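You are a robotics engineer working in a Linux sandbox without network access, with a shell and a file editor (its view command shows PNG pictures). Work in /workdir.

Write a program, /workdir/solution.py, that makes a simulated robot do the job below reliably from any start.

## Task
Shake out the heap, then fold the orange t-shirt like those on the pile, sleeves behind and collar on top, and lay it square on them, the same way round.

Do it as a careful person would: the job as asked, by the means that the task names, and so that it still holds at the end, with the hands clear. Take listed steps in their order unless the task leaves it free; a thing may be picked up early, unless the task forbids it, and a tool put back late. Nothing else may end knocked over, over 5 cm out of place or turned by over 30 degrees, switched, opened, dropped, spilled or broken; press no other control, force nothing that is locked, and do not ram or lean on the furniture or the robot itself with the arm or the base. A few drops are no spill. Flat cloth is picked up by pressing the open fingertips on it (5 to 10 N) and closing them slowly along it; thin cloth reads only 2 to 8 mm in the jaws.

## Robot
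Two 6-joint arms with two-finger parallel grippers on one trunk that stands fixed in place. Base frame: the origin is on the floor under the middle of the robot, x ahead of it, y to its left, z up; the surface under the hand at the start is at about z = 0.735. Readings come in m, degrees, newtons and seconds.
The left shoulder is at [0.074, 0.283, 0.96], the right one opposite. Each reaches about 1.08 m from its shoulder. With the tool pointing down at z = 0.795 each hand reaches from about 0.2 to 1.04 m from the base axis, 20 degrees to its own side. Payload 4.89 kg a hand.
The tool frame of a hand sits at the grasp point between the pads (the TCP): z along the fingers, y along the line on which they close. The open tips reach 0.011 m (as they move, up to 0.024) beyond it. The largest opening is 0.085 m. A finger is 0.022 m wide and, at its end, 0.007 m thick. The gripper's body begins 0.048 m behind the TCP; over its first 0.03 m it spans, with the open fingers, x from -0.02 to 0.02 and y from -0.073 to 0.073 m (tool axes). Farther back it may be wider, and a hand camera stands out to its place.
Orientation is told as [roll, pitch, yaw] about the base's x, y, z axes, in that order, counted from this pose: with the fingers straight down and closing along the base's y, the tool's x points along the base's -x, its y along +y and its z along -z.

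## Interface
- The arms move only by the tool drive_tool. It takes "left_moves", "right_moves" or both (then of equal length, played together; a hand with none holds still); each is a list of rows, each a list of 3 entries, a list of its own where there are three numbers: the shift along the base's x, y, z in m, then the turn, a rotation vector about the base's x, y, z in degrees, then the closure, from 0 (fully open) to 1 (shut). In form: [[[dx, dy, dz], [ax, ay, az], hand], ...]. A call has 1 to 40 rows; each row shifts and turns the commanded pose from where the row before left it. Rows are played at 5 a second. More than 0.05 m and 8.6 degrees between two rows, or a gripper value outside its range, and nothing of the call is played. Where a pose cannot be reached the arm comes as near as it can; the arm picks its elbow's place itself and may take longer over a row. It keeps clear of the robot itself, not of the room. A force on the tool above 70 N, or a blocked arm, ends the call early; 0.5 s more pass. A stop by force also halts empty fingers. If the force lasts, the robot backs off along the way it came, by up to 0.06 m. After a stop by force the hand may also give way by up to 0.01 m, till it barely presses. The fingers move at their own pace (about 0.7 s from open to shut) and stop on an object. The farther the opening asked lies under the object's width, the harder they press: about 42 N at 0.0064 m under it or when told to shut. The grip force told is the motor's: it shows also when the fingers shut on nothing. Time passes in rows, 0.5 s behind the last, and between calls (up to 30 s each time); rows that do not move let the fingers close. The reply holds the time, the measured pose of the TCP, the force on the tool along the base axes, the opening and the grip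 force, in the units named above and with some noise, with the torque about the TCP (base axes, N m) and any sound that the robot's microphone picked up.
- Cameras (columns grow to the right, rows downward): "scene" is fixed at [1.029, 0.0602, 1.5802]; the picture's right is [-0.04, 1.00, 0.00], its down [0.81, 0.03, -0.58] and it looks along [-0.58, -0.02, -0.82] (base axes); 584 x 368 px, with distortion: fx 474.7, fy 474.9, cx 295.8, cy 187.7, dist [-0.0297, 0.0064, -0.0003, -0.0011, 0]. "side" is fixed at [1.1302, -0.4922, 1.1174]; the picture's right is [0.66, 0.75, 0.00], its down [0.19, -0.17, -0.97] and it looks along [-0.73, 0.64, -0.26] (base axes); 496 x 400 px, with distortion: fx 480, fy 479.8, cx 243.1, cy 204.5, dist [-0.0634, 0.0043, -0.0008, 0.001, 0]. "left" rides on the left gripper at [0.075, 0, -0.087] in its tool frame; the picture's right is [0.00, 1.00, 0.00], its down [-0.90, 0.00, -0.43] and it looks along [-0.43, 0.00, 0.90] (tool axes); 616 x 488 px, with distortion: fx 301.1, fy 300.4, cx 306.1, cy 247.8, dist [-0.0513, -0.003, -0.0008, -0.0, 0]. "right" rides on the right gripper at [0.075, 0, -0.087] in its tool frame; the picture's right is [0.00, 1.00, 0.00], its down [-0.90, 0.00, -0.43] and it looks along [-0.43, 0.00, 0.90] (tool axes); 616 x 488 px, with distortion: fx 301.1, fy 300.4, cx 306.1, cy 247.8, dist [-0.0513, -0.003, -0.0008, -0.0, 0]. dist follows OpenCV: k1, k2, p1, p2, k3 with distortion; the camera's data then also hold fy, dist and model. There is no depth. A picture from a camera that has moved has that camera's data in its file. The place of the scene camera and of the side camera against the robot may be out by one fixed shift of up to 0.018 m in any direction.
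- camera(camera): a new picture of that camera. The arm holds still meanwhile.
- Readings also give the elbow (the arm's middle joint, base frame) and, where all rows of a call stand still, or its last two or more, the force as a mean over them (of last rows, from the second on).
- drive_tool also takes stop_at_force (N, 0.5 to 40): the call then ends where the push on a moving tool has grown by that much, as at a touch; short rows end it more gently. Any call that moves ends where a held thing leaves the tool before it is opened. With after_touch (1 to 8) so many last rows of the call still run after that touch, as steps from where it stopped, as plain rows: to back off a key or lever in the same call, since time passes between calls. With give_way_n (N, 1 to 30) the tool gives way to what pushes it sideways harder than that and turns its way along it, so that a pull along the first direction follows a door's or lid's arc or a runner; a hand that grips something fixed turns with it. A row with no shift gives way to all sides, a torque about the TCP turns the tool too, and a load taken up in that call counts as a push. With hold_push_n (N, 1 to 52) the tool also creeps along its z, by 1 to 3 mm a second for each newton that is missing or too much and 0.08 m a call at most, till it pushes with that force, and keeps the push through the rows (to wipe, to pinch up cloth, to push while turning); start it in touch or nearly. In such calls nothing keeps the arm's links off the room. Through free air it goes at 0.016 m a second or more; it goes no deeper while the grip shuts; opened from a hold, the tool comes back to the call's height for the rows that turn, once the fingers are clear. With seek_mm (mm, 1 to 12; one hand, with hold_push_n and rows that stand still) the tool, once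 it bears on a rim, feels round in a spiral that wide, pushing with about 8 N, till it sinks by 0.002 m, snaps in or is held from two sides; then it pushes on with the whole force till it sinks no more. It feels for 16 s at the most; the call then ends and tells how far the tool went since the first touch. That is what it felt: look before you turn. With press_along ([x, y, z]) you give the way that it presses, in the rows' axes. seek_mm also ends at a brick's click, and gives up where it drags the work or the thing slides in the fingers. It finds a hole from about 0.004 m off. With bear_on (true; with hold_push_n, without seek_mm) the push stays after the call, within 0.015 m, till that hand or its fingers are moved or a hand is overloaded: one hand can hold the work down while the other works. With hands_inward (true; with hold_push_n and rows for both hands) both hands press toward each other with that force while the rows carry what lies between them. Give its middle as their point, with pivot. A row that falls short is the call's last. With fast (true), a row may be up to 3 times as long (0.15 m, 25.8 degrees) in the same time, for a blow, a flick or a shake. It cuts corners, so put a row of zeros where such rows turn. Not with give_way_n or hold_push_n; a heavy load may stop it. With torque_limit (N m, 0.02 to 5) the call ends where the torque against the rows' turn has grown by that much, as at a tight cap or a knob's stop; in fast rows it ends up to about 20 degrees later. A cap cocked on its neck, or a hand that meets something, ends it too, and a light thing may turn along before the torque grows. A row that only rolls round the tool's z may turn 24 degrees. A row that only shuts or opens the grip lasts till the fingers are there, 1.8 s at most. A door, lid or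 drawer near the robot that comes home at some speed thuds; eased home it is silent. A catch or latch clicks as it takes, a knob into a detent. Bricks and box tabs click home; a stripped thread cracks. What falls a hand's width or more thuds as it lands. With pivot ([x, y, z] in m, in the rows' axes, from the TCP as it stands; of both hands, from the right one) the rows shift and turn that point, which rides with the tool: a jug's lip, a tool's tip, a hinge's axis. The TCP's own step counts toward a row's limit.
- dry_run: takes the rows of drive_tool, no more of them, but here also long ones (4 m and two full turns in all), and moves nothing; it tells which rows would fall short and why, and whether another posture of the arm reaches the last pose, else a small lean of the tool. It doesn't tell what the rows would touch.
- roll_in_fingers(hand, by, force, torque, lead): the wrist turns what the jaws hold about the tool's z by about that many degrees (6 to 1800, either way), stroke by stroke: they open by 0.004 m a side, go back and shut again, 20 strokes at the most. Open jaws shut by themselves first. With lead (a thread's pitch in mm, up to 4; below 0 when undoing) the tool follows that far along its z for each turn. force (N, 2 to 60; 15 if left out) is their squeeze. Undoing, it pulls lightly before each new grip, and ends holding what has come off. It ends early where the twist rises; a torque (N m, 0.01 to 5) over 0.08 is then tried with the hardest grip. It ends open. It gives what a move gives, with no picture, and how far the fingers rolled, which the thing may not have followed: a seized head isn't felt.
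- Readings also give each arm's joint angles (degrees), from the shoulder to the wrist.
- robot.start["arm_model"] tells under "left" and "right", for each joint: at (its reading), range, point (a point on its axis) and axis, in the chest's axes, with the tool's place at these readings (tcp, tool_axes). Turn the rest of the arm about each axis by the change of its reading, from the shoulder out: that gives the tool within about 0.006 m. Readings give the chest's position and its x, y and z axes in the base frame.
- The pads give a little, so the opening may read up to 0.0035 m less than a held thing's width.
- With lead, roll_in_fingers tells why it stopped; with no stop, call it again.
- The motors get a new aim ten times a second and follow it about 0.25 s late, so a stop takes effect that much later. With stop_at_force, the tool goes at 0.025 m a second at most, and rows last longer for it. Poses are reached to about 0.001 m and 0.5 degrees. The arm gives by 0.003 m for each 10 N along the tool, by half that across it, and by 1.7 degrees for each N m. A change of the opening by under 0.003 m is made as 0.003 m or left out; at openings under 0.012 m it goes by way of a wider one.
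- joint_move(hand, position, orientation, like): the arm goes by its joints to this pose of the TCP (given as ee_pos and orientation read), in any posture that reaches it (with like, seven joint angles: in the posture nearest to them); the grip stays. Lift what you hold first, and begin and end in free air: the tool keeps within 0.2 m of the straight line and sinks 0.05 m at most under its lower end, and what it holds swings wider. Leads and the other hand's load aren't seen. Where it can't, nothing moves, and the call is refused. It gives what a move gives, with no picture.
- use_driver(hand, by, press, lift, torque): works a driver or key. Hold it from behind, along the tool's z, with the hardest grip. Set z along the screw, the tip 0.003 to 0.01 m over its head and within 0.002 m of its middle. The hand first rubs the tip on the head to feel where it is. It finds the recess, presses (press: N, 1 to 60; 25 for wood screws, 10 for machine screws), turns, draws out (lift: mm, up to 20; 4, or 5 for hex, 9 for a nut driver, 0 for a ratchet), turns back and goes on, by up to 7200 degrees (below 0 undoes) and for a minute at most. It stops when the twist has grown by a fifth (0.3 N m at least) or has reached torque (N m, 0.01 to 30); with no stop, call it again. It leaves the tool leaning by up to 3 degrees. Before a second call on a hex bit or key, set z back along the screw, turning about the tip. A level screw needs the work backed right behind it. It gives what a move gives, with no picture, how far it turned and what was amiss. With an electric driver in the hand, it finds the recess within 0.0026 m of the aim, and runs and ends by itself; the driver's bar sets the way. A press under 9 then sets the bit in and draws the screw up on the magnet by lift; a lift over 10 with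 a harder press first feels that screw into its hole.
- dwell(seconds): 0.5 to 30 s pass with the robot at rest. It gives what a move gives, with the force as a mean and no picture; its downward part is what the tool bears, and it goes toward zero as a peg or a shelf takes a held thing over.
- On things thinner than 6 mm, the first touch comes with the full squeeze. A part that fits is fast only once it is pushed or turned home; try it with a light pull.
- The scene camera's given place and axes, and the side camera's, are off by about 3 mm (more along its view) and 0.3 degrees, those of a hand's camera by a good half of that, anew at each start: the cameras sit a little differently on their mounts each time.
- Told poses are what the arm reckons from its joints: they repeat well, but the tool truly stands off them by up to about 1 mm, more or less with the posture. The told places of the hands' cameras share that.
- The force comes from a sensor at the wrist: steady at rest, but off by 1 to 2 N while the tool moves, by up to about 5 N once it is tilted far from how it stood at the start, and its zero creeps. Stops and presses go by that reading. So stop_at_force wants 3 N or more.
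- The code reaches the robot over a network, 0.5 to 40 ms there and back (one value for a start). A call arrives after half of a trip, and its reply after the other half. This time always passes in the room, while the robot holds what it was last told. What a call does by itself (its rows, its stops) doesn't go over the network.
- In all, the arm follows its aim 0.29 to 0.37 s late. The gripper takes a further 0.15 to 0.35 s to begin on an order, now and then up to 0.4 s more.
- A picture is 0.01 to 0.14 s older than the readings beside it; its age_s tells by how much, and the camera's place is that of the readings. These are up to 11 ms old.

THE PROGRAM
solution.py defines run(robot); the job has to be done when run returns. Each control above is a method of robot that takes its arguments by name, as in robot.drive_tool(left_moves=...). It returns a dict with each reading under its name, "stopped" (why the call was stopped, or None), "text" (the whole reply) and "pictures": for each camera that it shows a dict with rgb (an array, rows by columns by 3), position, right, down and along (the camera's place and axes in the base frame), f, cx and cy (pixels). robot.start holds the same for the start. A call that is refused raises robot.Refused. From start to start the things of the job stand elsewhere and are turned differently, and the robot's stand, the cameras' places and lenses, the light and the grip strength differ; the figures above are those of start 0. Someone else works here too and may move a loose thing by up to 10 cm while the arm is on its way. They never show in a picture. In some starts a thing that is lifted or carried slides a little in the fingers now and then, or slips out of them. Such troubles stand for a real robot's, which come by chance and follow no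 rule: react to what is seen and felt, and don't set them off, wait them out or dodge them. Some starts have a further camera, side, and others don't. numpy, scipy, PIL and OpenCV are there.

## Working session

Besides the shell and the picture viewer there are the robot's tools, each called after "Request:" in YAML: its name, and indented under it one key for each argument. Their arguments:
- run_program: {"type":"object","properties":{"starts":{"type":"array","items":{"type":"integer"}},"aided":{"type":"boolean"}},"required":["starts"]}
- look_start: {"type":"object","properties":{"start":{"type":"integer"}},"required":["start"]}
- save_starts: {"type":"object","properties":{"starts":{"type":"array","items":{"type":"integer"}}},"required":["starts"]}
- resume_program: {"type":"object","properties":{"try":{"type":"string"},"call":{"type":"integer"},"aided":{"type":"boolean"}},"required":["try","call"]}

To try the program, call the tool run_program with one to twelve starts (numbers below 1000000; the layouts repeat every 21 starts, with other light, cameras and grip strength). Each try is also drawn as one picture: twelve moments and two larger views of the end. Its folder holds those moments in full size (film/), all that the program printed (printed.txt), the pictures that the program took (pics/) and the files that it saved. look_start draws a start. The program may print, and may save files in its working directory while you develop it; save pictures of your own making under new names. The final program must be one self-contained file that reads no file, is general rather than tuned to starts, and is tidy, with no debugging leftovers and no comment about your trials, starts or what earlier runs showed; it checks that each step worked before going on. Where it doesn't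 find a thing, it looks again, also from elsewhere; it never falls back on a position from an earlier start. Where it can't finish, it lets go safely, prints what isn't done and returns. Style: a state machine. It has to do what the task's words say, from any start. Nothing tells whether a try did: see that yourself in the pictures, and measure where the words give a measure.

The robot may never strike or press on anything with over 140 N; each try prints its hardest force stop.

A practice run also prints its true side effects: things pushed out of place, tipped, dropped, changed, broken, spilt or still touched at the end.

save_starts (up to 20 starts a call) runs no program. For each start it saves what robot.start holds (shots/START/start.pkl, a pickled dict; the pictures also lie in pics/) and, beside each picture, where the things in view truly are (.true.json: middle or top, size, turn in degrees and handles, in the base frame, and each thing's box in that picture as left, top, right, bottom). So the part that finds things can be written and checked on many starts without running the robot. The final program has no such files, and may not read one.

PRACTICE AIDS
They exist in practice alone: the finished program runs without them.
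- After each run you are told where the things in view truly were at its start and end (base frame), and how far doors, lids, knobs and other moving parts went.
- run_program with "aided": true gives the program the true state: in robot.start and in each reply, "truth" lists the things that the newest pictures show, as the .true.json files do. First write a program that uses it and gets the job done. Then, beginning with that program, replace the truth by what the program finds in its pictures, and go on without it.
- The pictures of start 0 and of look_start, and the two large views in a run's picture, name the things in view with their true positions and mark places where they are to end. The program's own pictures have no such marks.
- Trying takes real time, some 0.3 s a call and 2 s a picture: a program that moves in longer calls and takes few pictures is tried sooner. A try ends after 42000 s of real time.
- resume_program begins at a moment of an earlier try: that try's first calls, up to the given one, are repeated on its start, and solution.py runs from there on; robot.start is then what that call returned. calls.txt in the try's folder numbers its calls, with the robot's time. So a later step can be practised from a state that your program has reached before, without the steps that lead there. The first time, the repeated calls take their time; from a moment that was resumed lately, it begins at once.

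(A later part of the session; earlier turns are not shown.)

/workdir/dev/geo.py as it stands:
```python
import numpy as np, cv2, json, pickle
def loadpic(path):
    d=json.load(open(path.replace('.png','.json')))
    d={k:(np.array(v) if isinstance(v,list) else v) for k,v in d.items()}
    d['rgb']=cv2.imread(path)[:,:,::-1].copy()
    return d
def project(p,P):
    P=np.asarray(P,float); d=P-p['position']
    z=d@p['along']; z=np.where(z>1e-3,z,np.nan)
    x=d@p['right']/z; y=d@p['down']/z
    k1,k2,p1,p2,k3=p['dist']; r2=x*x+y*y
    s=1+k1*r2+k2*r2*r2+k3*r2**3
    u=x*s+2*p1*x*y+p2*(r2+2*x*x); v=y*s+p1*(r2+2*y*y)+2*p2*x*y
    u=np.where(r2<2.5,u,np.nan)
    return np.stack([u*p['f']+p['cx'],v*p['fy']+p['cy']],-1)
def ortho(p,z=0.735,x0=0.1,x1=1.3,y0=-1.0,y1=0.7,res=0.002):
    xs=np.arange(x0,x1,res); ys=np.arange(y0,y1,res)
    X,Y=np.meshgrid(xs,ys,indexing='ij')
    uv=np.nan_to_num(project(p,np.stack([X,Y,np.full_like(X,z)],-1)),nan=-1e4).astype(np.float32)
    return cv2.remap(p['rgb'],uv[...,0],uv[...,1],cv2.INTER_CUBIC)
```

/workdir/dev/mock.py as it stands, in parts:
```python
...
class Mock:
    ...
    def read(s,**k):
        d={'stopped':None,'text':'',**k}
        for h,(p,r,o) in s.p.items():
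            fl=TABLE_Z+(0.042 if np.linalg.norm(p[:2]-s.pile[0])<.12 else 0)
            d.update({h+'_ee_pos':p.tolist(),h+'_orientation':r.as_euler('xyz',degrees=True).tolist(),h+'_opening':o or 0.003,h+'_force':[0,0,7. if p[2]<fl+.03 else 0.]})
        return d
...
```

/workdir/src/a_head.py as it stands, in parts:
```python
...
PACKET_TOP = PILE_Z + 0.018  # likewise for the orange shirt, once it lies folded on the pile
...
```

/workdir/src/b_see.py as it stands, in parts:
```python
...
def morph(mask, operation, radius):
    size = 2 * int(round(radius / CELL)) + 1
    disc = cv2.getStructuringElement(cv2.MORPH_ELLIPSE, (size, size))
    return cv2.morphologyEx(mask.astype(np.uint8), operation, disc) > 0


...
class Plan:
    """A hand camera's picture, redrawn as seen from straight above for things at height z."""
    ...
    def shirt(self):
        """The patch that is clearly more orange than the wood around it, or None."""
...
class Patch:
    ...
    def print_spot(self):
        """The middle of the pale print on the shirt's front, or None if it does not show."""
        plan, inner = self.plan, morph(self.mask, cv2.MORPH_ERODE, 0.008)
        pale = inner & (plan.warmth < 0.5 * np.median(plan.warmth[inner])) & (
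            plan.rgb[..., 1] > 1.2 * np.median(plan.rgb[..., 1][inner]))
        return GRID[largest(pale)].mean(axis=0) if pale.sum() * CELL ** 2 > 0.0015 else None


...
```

View /workdir/dev/o.png

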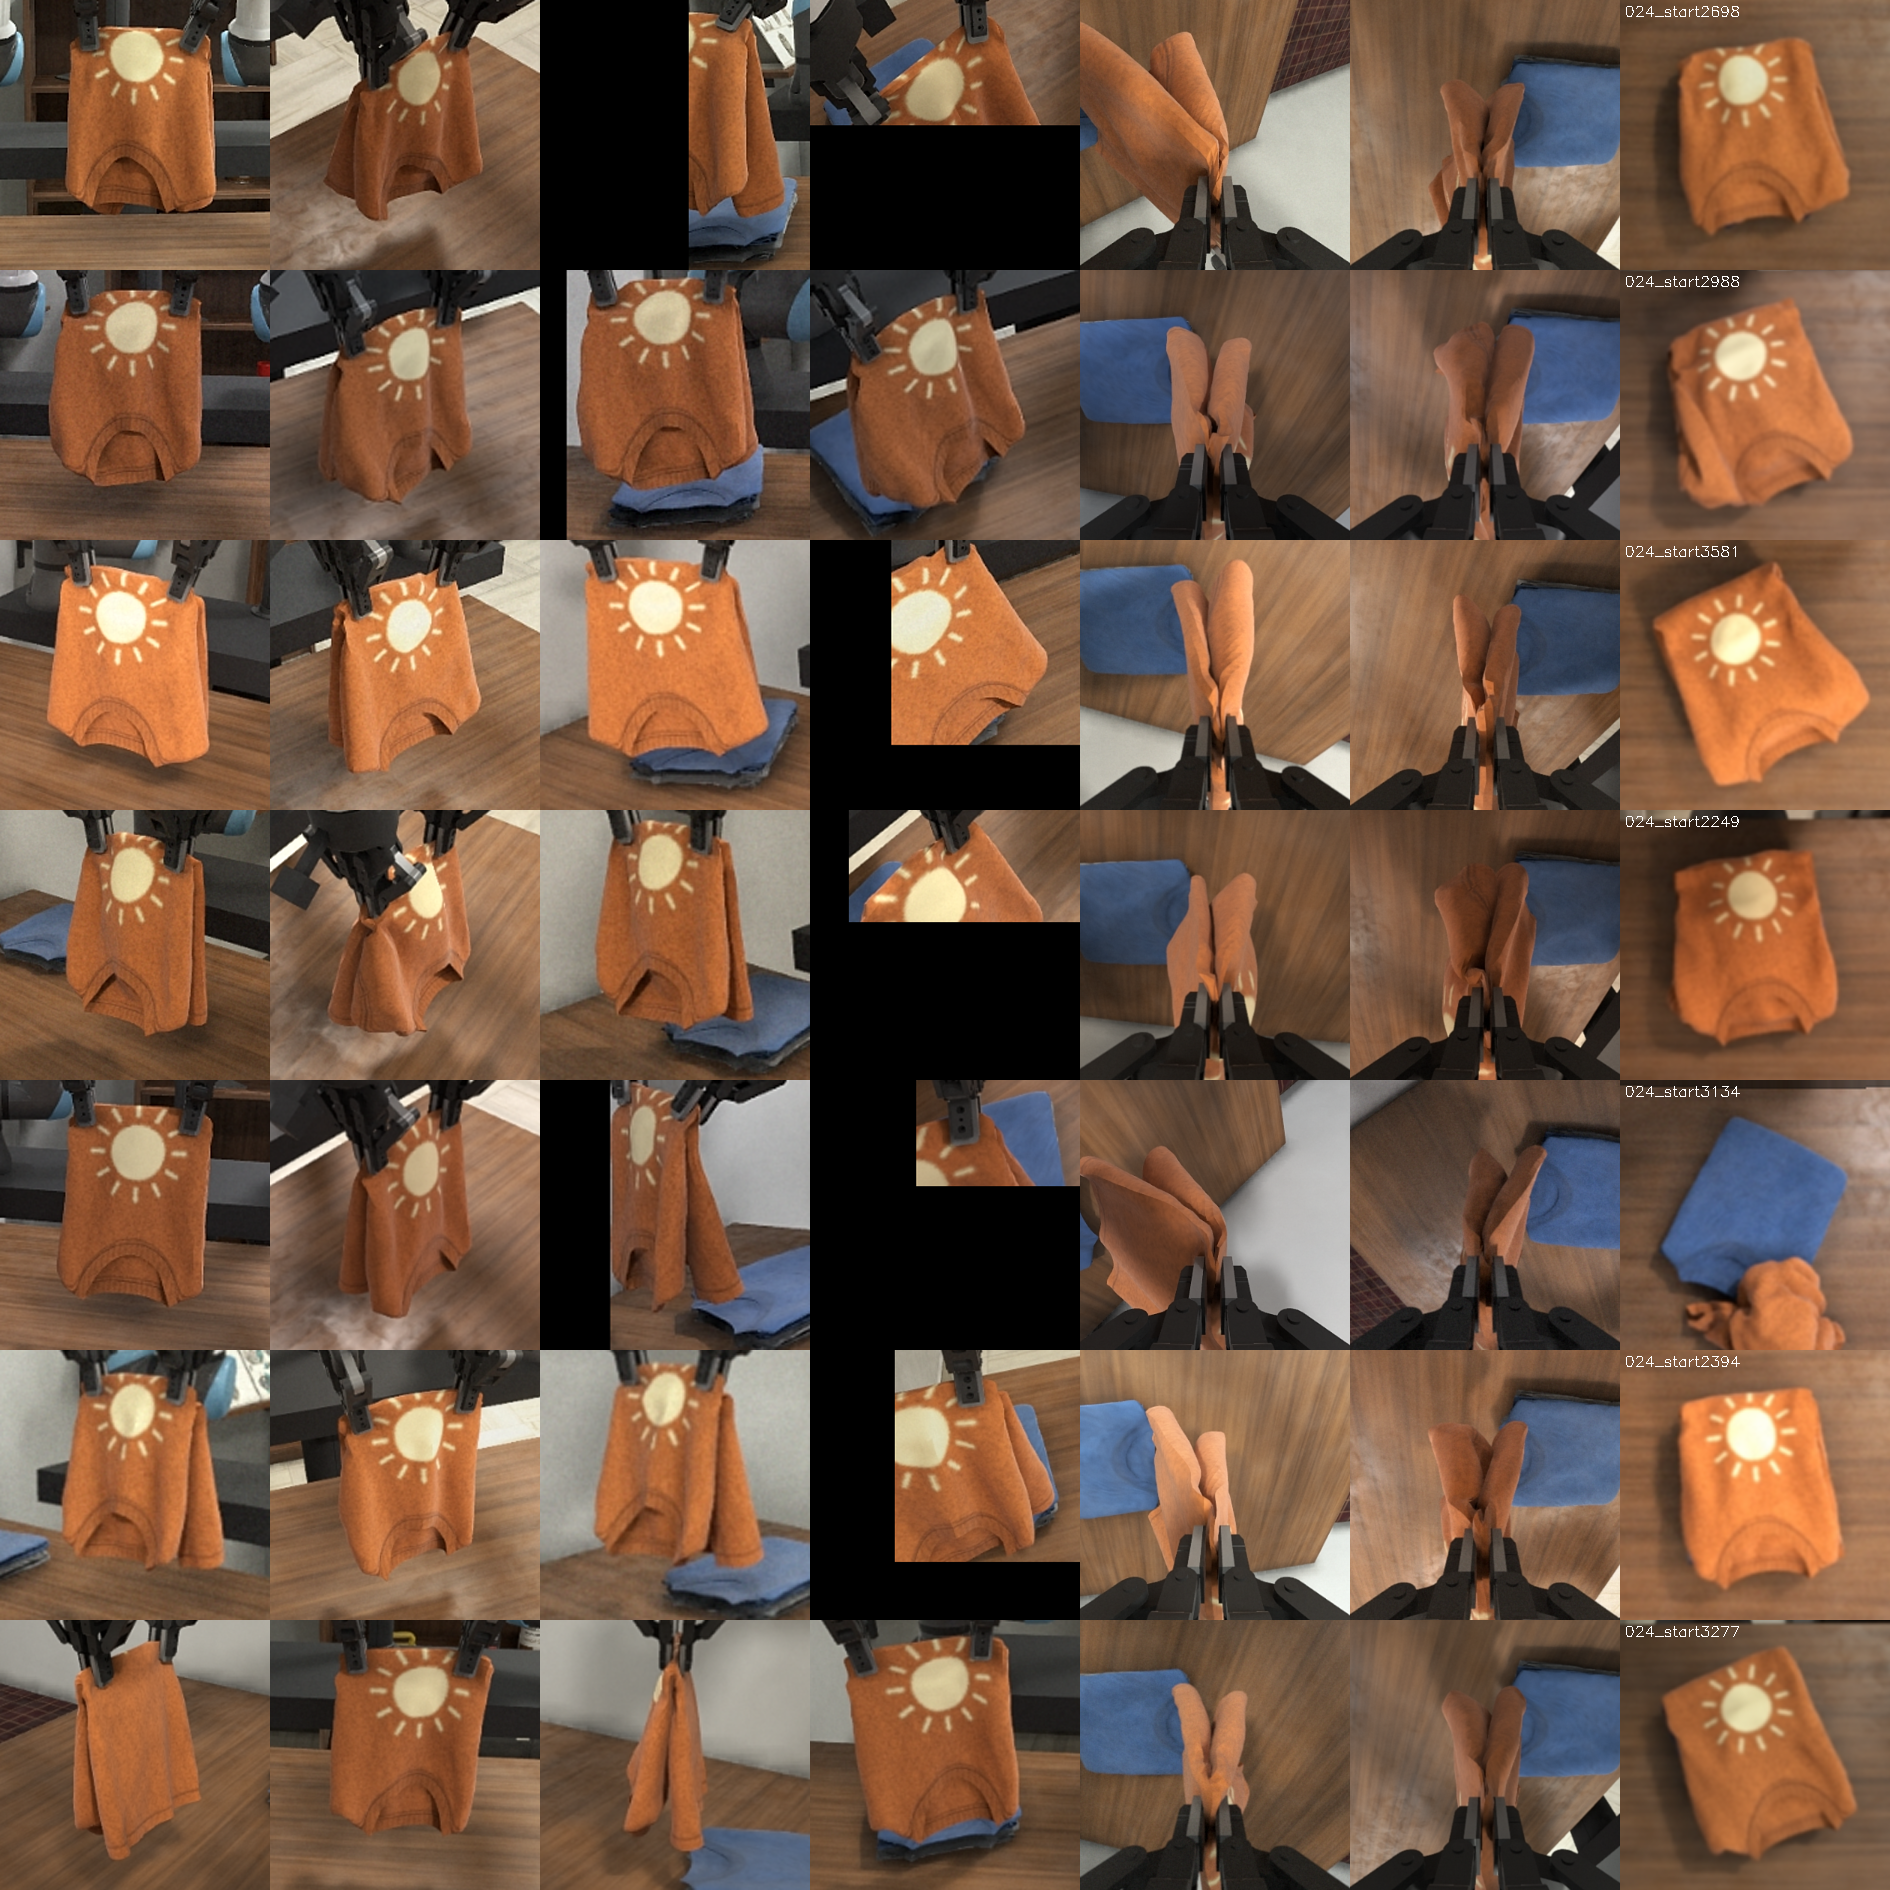

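```bash
cd /workdir && python3 - <<'EOF'
import re,glob,numpy as np
for f in sorted(glob.glob('runs/02[234]*/log.txt')):
    log=open(f).read()
    if 'follow' not in log: continue
    pre=log[:log.index('follow')]; L=[l for l in pre.split('\n') if l.startswith(' #')]
    o=[re.findall(r' o([\d.]+)',l) for l in L[-3:]]
    rot=re.findall(r'\]\[\s*(-?\d+)\s+(-?\d+)\s+(-?\d+)\]',L[-1])
    pk=re.findall(r'^packet \[(.*?)\].*fill (\S+) misfit \S+ out (\S+)',log,re.M)
    strip=re.findall(r'^LOCATE_PILE area (\S+) error (\S+) .*\[(.*?)\]$',pre,re.M)[-1]
    half=re.findall(r'^FOLD_LEFT area (0.10\S+) error (\S+) .*\[(.*?)\]$',pre,re.M)[-1]
    flat=re.findall(r'^FOLD_RIGHT area (0.1[34]\S+) error (\S+) .*\[(.*?)\]$',pre,re.M)[-1]
    opt=re.findall(r"option \((\d+), '(\w+)'",pre)
    print(f.split('/')[1].replace('start','').ljust(8),*['/'.join(x) for x in o],rot[0][0].rjust(3),'| flat',*flat[2].split()[2:],'half',*half[2].split()[2:],'strip',strip[0],'|',*(pk[0][0].split()[2:]+list(pk[0][1:]) if pk else ''),*[a+b[0] for a,b in opt])
EOF
```

```text
022_1    7.0/8.2 7.0/7.0 7.0/7.0   0 | flat -0.244 0.23 half -0.089 0.233 strip 0.0709 | -0.095 0.097 0.8469 0.0092 35r 35l
022_10   6.6/6.6 6.2/6.2 6.2/6.2  35 | flat -0.181 0.196 half -0.094 0.206 strip 0.0711 | -0.1 0.101 0.8473 0.0108 35r 35l
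022_11   7.1/7.1 7.1/7.1 7.1/7.1   0 | flat -0.185 0.196 half -0.089 0.215 strip 0.0697 | -0.098 0.097 0.8438 0.0085 35r 35l
022_17   6.5/7.3 6.0/6.8 6.0/6.8   0 | flat -0.238 0.199 half -0.087 0.22 strip 0.0689 | -0.103 0.09 0.8419 0.0077 35r 35l
022_7    6.5/4.4 6.5/3.9 6.0/3.9  33 | flat -0.236 0.194 half -0.086 0.214 strip 0.0715 | -0.098 0.105 0.8533 0.0141 35r 35l
022_8    6.4/6.4 6.4/6.4 6.4/6.4   0 | flat -0.24 0.208 half -0.089 0.225 strip 0.0699 | -0.1 0.093 0.8653 0.011 35l 35l
023_1015 6.5/7.2 6.5/6.8 6.5/6.8  20 | flat -0.187 0.193 half -0.087 0.208 strip 0.0699 | -0.102 0.092 0.8411 0.0074 35l 35l
023_13   6.1/7.5 6.1/7.5 6.1/7.5   0 | flat -0.227 0.19 half -0.087 0.214 strip 0.0693 | -0.096 0.097 0.8534 0.009 35r 35l
023_14   7.2/6.8 6.8/6.8 6.8/6.8  28 | flat -0.233 0.199 half -0.089 0.217 strip 0.068 | -0.091 0.092 0.8791 0.0057 35r 35l
023_15   6.7/6.7 6.3/6.7 6.3/6.7  18 | flat -0.198 0.189 half -0.085 0.219 strip 0.0674 | -0.094 0.098 0.8441 0.009 35r 35l
023_16   6.8/7.2 6.8/7.2 6.8/6.8   0 | flat -0.235 0.193 half -0.087 0.206 strip 0.0694 | 35r 35l
023_18   6.0/4.0 6.0/4.0 6.0/4.0  30 | flat -0.237 0.204 half -0.088 0.223 strip 0.0703 | -0.097 0.104 0.8179 0.0106 35r 35lTraceback (most recent call last):
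  File "<stdin>", line 10, in <module>
IndexError: list index out of range
```

```bash
cd /workdir && cat > dev/tab.py <<'EOF'
import re,glob,sys,numpy as np
for f in sorted(glob.glob(f'runs/{sys.argv[1]}*/log.txt')):
    log=open(f).read()
    if 'follow' not in log: continue
    pre=log[:log.index('follow')]; L=[l for l in pre.split('\n') if l.startswith(' #')]
    o=[re.findall(r' o([\d.]+)',l) for l in L[-3:]]
    rot=re.findall(r'\]\[\s*(-?\d+)\s+(-?\d+)\s+(-?\d+)\]',L[-1])
    pk=re.findall(r'^packet \[(.*?)\].*fill (\S+) misfit \S+ out (\S+)',log,re.M)
    last=lambda name:re.findall(r'^'+name+r' area (\S+) error (\S+) .*\[(.*?)\]$',pre[:pre.rindex('== '+name)],re.M)[-1]
    strip,half,flat=last('LOCATE_PILE'),last('FOLD_LEFT'),last('FOLD_RIGHT')
    opt=re.findall(r"option \((\d+), '(\w+)'",pre)
    print(f.split('/')[1].replace('start','').ljust(8),*['/'.join(x) for x in o],rot[0][0].rjust(3),'| flat',*[x.ljust(6) for x in flat[2].split()[2:]],'half',*[x.ljust(6) for x in half[2].split()[2:]],'strip',strip[0].ljust(6),'|',*(pk[0][0].split()[2:]+list(pk[0][1:]) if pk else ''),*[a+b[0] for a,b in opt])
EOF
python3 dev/tab.py '02[34]' | tail -19; S=240 python3 dev/st.py 024_start{2698,2988,3581,2249,2116,2848,2394,3277,3735,3440}
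```

```text
023_18   6.0/4.0 6.0/4.0 6.0/4.0  30 | flat -0.237 0.204  half -0.088 0.223  strip 0.0703 | -0.097 0.104 0.8179 0.0106 35r 35l
023_19   6.4/6.4 6.4/6.4 6.0/6.4  14 | flat -0.235 0.195  half -0.095 0.224  strip 0.0709 | -0.092 0.093 0.8835 0.0058 35r 35l
023_2044 4.4/6.0 4.4/4.8 4.4/4.8  28 | flat -0.202 0.235  half -0.09  0.242  strip 0.0685 | -0.101 0.103 0.8366 0.0094 35r 35l
023_3    6.8/9.6 6.4/9.6 6.4/9.6   0 | flat -0.236 0.226  half -0.088 0.237  strip 0.0697 | -0.092 0.094 0.8317 0.0163 35r 35l
023_4    4.7/8.1 4.7/7.3 4.4/7.3   0 | flat -0.196 0.216  half -0.088 0.219  strip 0.0684 | -0.1 0.084 0.8779 0.0053 35r 35l
023_5004 6.8/7.2 6.8/7.2 6.5/7.2   0 | flat -0.239 0.207  half -0.087 0.222  strip 0.0702 | -0.095 0.09 0.8465 0.0105 35r 35l
023_9    7.1/7.6 7.1/7.1 7.1/7.1   0 | flat -0.217 0.201  half -0.09  0.215  strip 0.0696 | -0.1 0.089 0.8638 0.0085 35r 35l
024_2116 4.0/7.6 4.0/6.8 4.0/6.8   0 | flat -0.192 0.222  half -0.089 0.229  strip 0.0678 | -0.096 0.094 0.8226 0.0108 35r 35l
024_2249 4.4/3.6 4.4/3.6 4.4/3.6   0 | flat -0.239 0.217  half -0.088 0.232  strip 0.0695 | -0.109 0.089 0.8415 0.0155 35r 35l
024_2394 6.7/6.7 6.5/6.5 6.5/6.5  14 | flat -0.233 0.192  half -0.093 0.206  strip 0.0685 | -0.089 0.096 0.8725 0.0077 35r 35l
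024_2553 6.3/6.9 6.3/6.3 6.3/6.3   0 | flat -0.233 0.189  half -0.089 0.208  strip 0.069  | -0.094 0.102 0.848 0.0087 35r 35l
024_2698 6.4/4.4 6.0/4.4 4.8/4.4  41 | flat -0.195 0.197  half -0.089 0.218  strip 0.0685 | -0.091 0.103 0.7828 0.0154 35l 35l
024_2848 6.9/6.4 6.9/6.4 6.4/6.0   0 | flat -0.236 0.199  half -0.086 0.216  strip 0.0699 | -0.092 0.102 0.8386 0.0145 35r 35l
024_2988 7.3/5.3 6.9/5.0 6.9/5.0   0 | flat -0.24  0.198  half -0.086 0.221  strip 0.0676 | -0.111 0.098 0.8186 0.0191 35r 35l
024_3134 8.1/6.8 7.1/6.8 7.1/6.5  40 | flat -0.24  0.205  half -0.086 0.226  strip 0.0677 | -0.022 0.188 0.578 0.0488 35r 35l
024_3277 6.5/6.8 5.9/6.5 5.9/6.5   0 | flat -0.235 0.199  half -0.097 0.224  strip 0.0686 | -0.092 0.091 0.886 0.0069 35r 35l
024_3440 7.2/3.6 7.2/3.6 7.2/3.6   0 | flat -0.182 0.212  half -0.088 0.234  strip 0.0684 | -0.102 0.098 0.8569 0.0109 35r 35l
024_3581 7.2/6.9 7.2/6.9 7.2/6.9   0 | flat -0.239 0.211  half -0.086 0.219  strip 0.0703 | -0.099 0.111 0.8314 0.0196 35r 35l
024_3735 6.7/6.7 6.7/6.7 6.4/6.7  32 | flat -0.239 0.204  half -0.087 0.219  strip 0.0695 | -0.095 0.092 0.8725 0.0108 35r 35l
```

View /workdir/dev/o.png

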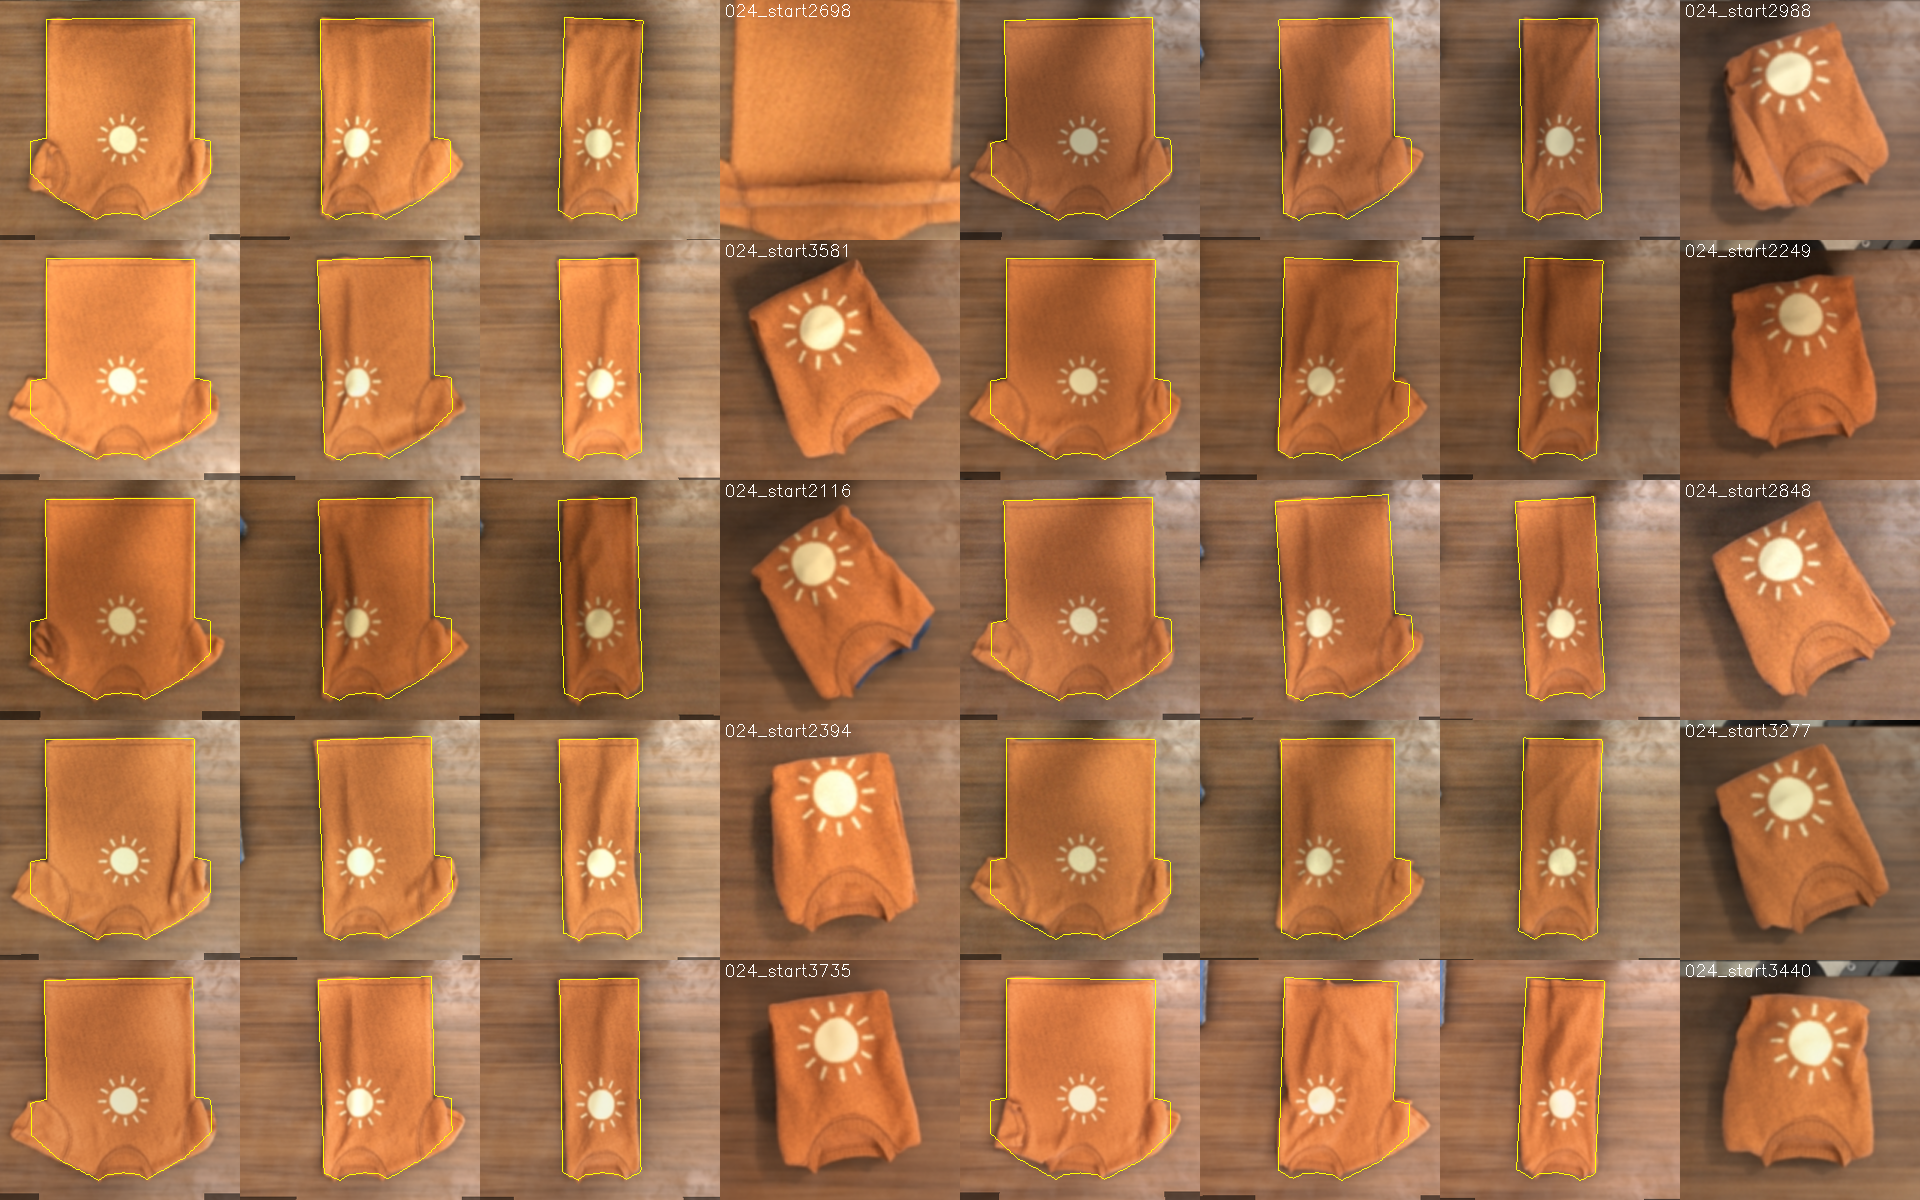

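```bash
cd /workdir && python3 - <<'EOF'
import re,glob,numpy as np
R=[]
for f in sorted(glob.glob('runs/02[234]*/log.txt')):
    log=open(f).read()
    if 'follow' not in log: continue
    pre=log[:log.index('follow')]; L=[l for l in pre.split('\n') if l.startswith(' #')]
    F0=re.findall(r'Fz([-\d.]+)',L[-4]);F=re.findall(r'Fz([-\d.]+)',L[-3]); o=re.findall(r' o([\d.]+)',L[-3]); t=re.findall(r't=([\d.]+)',L[-4]+L[-3])
    for k in (0,1): R.append((float(o[k]),'lr'[k],float(F0[k]),float(F[k]),round(float(t[1])-float(t[0]),1),f.split('/')[1]))
for r in sorted(R)[:14]: print(r)
G=[r for r in R if r[0]>5.6]; print(len(G),np.mean([r[2] for r in G]),np.mean([r[3] for r in G]),np.percentile([r[2] for r in G],[10,50,90]),sorted(r[4] for r in G)[::6])
EOF
cat > dev/t31.py <<'EOF'
exec(open('dev/t6.py').read().split("if __name__")[0])
import json
for r in sorted(glob.glob('runs/02[234]*')):
    fs=[f for f in sorted(glob.glob(f'{r}/pics/*.png')) if f.endswith('right.png')]
    f=fs[-1] if '2698' not in r else [f for f in fs if 118<int(f.split('/')[-1][:3])<135][1]
    pl=Plan(loadpic(f),PACKET_TOP); s=pl.shirt()
    if not s: continue
    inner=morph(s.mask,cv2.MORPH_ERODE,0.008); g=pl.rgb[...,1][inner]; w=pl.warmth[inner]; rg=np.log((pl.rgb[...,0]+4)/(pl.rgb[...,1]+4))[inner]
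    k=rg<np.percentile(rg,5)
    print(r[5:],'warm',np.median(w).round(2),np.median(w[k]).round(2),'rg',np.median(rg).round(2),np.median(rg[k]).round(2),np.percentile(rg,20).round(2),'g',(np.median(g[k])/np.median(g)).round(2),s.print_spot() is not None)
EOF
python3 dev/t31.py
```

```text
(3.6, 'r', 6.0, 4.3, 3.1, '024_start2249')
(3.6, 'r', 6.1, 5.2, 3.1, '024_start3440')
(4.0, 'l', 4.4, 2.1, 3.0, '024_start2116')
(4.0, 'r', 5.3, 4.7, 3.5, '023_start18')
(4.4, 'l', 4.5, 3.9, 6.3, '023_start2044')
(4.4, 'l', 7.8, 7.6, 3.1, '024_start2249')
(4.4, 'r', 4.7, 4.3, 3.2, '022_start7')
(4.4, 'r', 6.3, 6.0, 6.7, '024_start2698')
(4.7, 'l', 6.8, 5.1, 2.9, '023_start4')
(5.3, 'r', 4.7, 3.9, 6.6, '024_start2988')
(6.0, 'l', 7.7, 7.8, 3.5, '023_start18')
(6.0, 'r', 6.1, 5.7, 6.3, '023_start2044')
(6.1, 'l', 9.4, 8.2, 6.3, '023_start13')
(6.3, 'l', 7.0, 5.3, 6.6, '024_start2553')
50 6.666 6.51 [4.7  6.5  9.22] [2.5, 2.7, 3.1, 6.2, 6.3, 6.3, 6.5, 6.6, 6.7]
022_start1 warm 1.1 0.29 rg 0.53 0.03 0.5 g 2.02 True
022_start10 warm 1.22 0.31 rg 0.58 0.05 0.55 g 2.06 True
022_start11 warm 1.13 0.36 rg 0.51 0.06 0.48 g 1.97 True
022_start17 warm 1.07 0.28 rg 0.52 0.06 0.49 g 2.1 True
022_start7 warm 1.04 0.15 rg 0.5 0.0 0.45 g 2.03 True
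022_start8 warm 1.1 0.2 rg 0.52 0.02 0.49 g 2.06 True
023_start1015 warm 1.13 0.35 rg 0.53 0.08 0.51 g 1.96 True
023_start13 warm 1.15 0.36 rg 0.56 0.09 0.52 g 1.95 True
023_start14 warm 0.97 0.2 rg 0.46 0.01 0.43 g 2.18 True
023_start15 warm 1.0 0.09 rg 0.48 -0.0 0.43 g 2.03 True
023_start18 warm 1.12 0.06 rg 0.55 -0.0 0.49 g 1.83 True
023_start19 warm 1.12 0.26 rg 0.54 0.05 0.51 g 2.3 True
023_start2044 warm 1.09 0.31 rg 0.53 0.06 0.49 g 2.17 True
023_start3 warm 0.91 0.12 rg 0.43 -0.02 0.38 g 1.98 True
023_start4 warm 0.96 0.17 rg 0.47 0.02 0.43 g 1.88 True
023_start5004 warm 1.0 0.22 rg 0.47 0.02 0.44 g 2.11 True
023_start9 warm 1.23 0.39 rg 0.59 0.1 0.55 g 2.21 True
024_start2116 warm 1.22 0.44 rg 0.58 0.13 0.54 g 2.0 True
024_start2249 warm 1.26 0.48 rg 0.61 0.16 0.58 g 1.85 True
024_start2394 warm 1.17 0.15 rg 0.55 0.0 0.51 g 1.92 True
024_start2553 warm 1.02 0.17 rg 0.48 0.0 0.45 g 1.85 True
024_start2698 warm 1.14 0.66 rg 0.52 0.28 0.51 g 1.43 False
024_start2848 warm 0.99 0.17 rg 0.49 0.02 0.46 g 1.87 True
024_start2988 warm 1.01 0.23 rg 0.5 0.05 0.47 g 1.99 True
024_start3134 warm 1.05 0.8 rg 0.54 0.47 0.52 g 1.28 False
024_start3277 warm 1.08 0.28 rg 0.51 0.04 0.47 g 2.13 True
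024_start3440 warm 1.1 0.18 rg 0.52 0.01 0.48 g 2.08 True
024_start3581 warm 1.18 0.29 rg 0.55 0.05 0.5 g 1.96 True
024_start3735 warm 1.22 0.33 rg 0.59 0.1 0.55 g 2.02 True
```

```bash
cd /workdir && wc -l src/* && cat src/a_head* && cat dev/mk.sh && cat dev/hook.py
```

```text
   49 src/a_head.py
  232 src/b_see.py
  217 src/c_move.py
  562 src/d_job.py
 1060 total
"""Shake out the orange t-shirt, fold it like those on the pile and lay it on them."""
from collections import Counter
from contextlib import suppress
from dataclasses import dataclass, field, replace
from enum import Enum, auto
from itertools import combinations, product

import cv2
import numpy as np
from scipy import ndimage
from scipy.interpolate import CubicHermiteSpline
from scipy.spatial import cKDTree
from scipy.spatial.transform import Rotation

HANDS = ("left", "right")
OPEN = 0.0852
TABLE_Z = 0.735
PILE_Z = TABLE_Z + 0.042
PILE_TOP = PILE_Z - 0.007  # the height of the top shirt's rounded outline
PACKET_TOP = PILE_Z + 0.018  # likewise for the orange shirt, once it lies folded on the pile
SHIRT_LENGTH, SHIRT_WIDTH = 0.435, 0.322
FOLDED_LENGTH, FOLDED_WIDTH = 0.229, 0.189
STRIP_WIDTH = 0.17  # narrower than the pile, as the side folds spread when the strip is doubled
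X, Y = np.eye(2)


def unit(vector):
    return np.asarray(vector, float) / np.linalg.norm(vector)


def distance(a, b):
    return np.linalg.norm(np.subtract(a, b), axis=-1)


def left_of(u):
    return np.array([-u[1], u[0]])


def heading(u):
    return np.degrees(np.arctan2(u[1], u[0]))


def direction(degrees):
    return np.array([np.cos(np.radians(degrees)), np.sin(np.radians(degrees))])


def wrapped(degrees, period=360):
    return (degrees + period / 2) % period - period / 2

#!/bin/bash
# mk.sh [extra files]: development build
cd /workdir; cat src/a_head.py src/b_see.py src/c_move.py src/d_job.py dev/hook.py "$@" > solution.py; python3 -m py_compile solution.py; date


# ---- development only
import time as _time, pickle as _pickle
np.set_printoptions(precision=3, suppress=True, linewidth=200)
_log = open('log.txt', 'a')
def note(*a):
    print(*[round(float(x), 4) if isinstance(x, (float, np.floating)) else x for x in a], file=_log, flush=True)
class _Spy:
    def __init__(s, r):
        s.r = r; s.start = r.start; s.Refused = r.Refused; s.n = 0
    def drive_tool(s, **kw):
        t = _time.time(); L = s.r.drive_tool(**kw); s.n += 1
        hs = [h for h in HANDS if h + '_moves' in kw]
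        extra = [l for l in L['text'].split('\n') if ':' not in l[:22] and 'joints allow' not in l]
        note(' #%d t=%.1f r%.0f' % (s.n, L['clock'], _time.time() - t), *[f"{h[0]}{np.array(L[h+'_ee_pos'])}{np.round(L[h+'_orientation']).astype(int)} Fz{L[h+'_force'][2]} o{L[h+'_opening']*1000:.1f} g{L[h+'_gripper_force']:.0f}" for h in hs], L['stopped'] or '', *extra)
        if SNAP and any(kw[h + '_moves'][-1][2] == 1 for h in hs) and L[hs[0] + '_ee_pos'][2] > 0.764:
            s.snap()
        return L
    def snap(s):
        for c in ('side', 'scene'):
            if c in s.start['pictures'] or c == 'scene': s.camera(camera=c, quiet=True)
    def camera(s, quiet=False, **kw):
        L = s.r.camera(**kw); s.n += 1
        for t in L.get('truth') or []:
            if 'orange' in t['name'] and not quiet: note('   truth', {k: v for k, v in t.items() if k in ('top_z', 'own_corners', 'lies_open', 'neck')})
        return L
    def dry_run(s, **kw):
        L = s.r.dry_run(**kw); s.n += 1
        if 'fall short' in L['text']: note('   dry', L['text'][:260].replace('\n', ' | '))
        return L
    def __getattr__(s, k): return getattr(s.r, k)
SNAP = True
def run(robot):
    spy = _Spy(robot); job = Job(spy)
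    if 'setup' in globals(): setup(job)
    job.run(); spy.snap()
```

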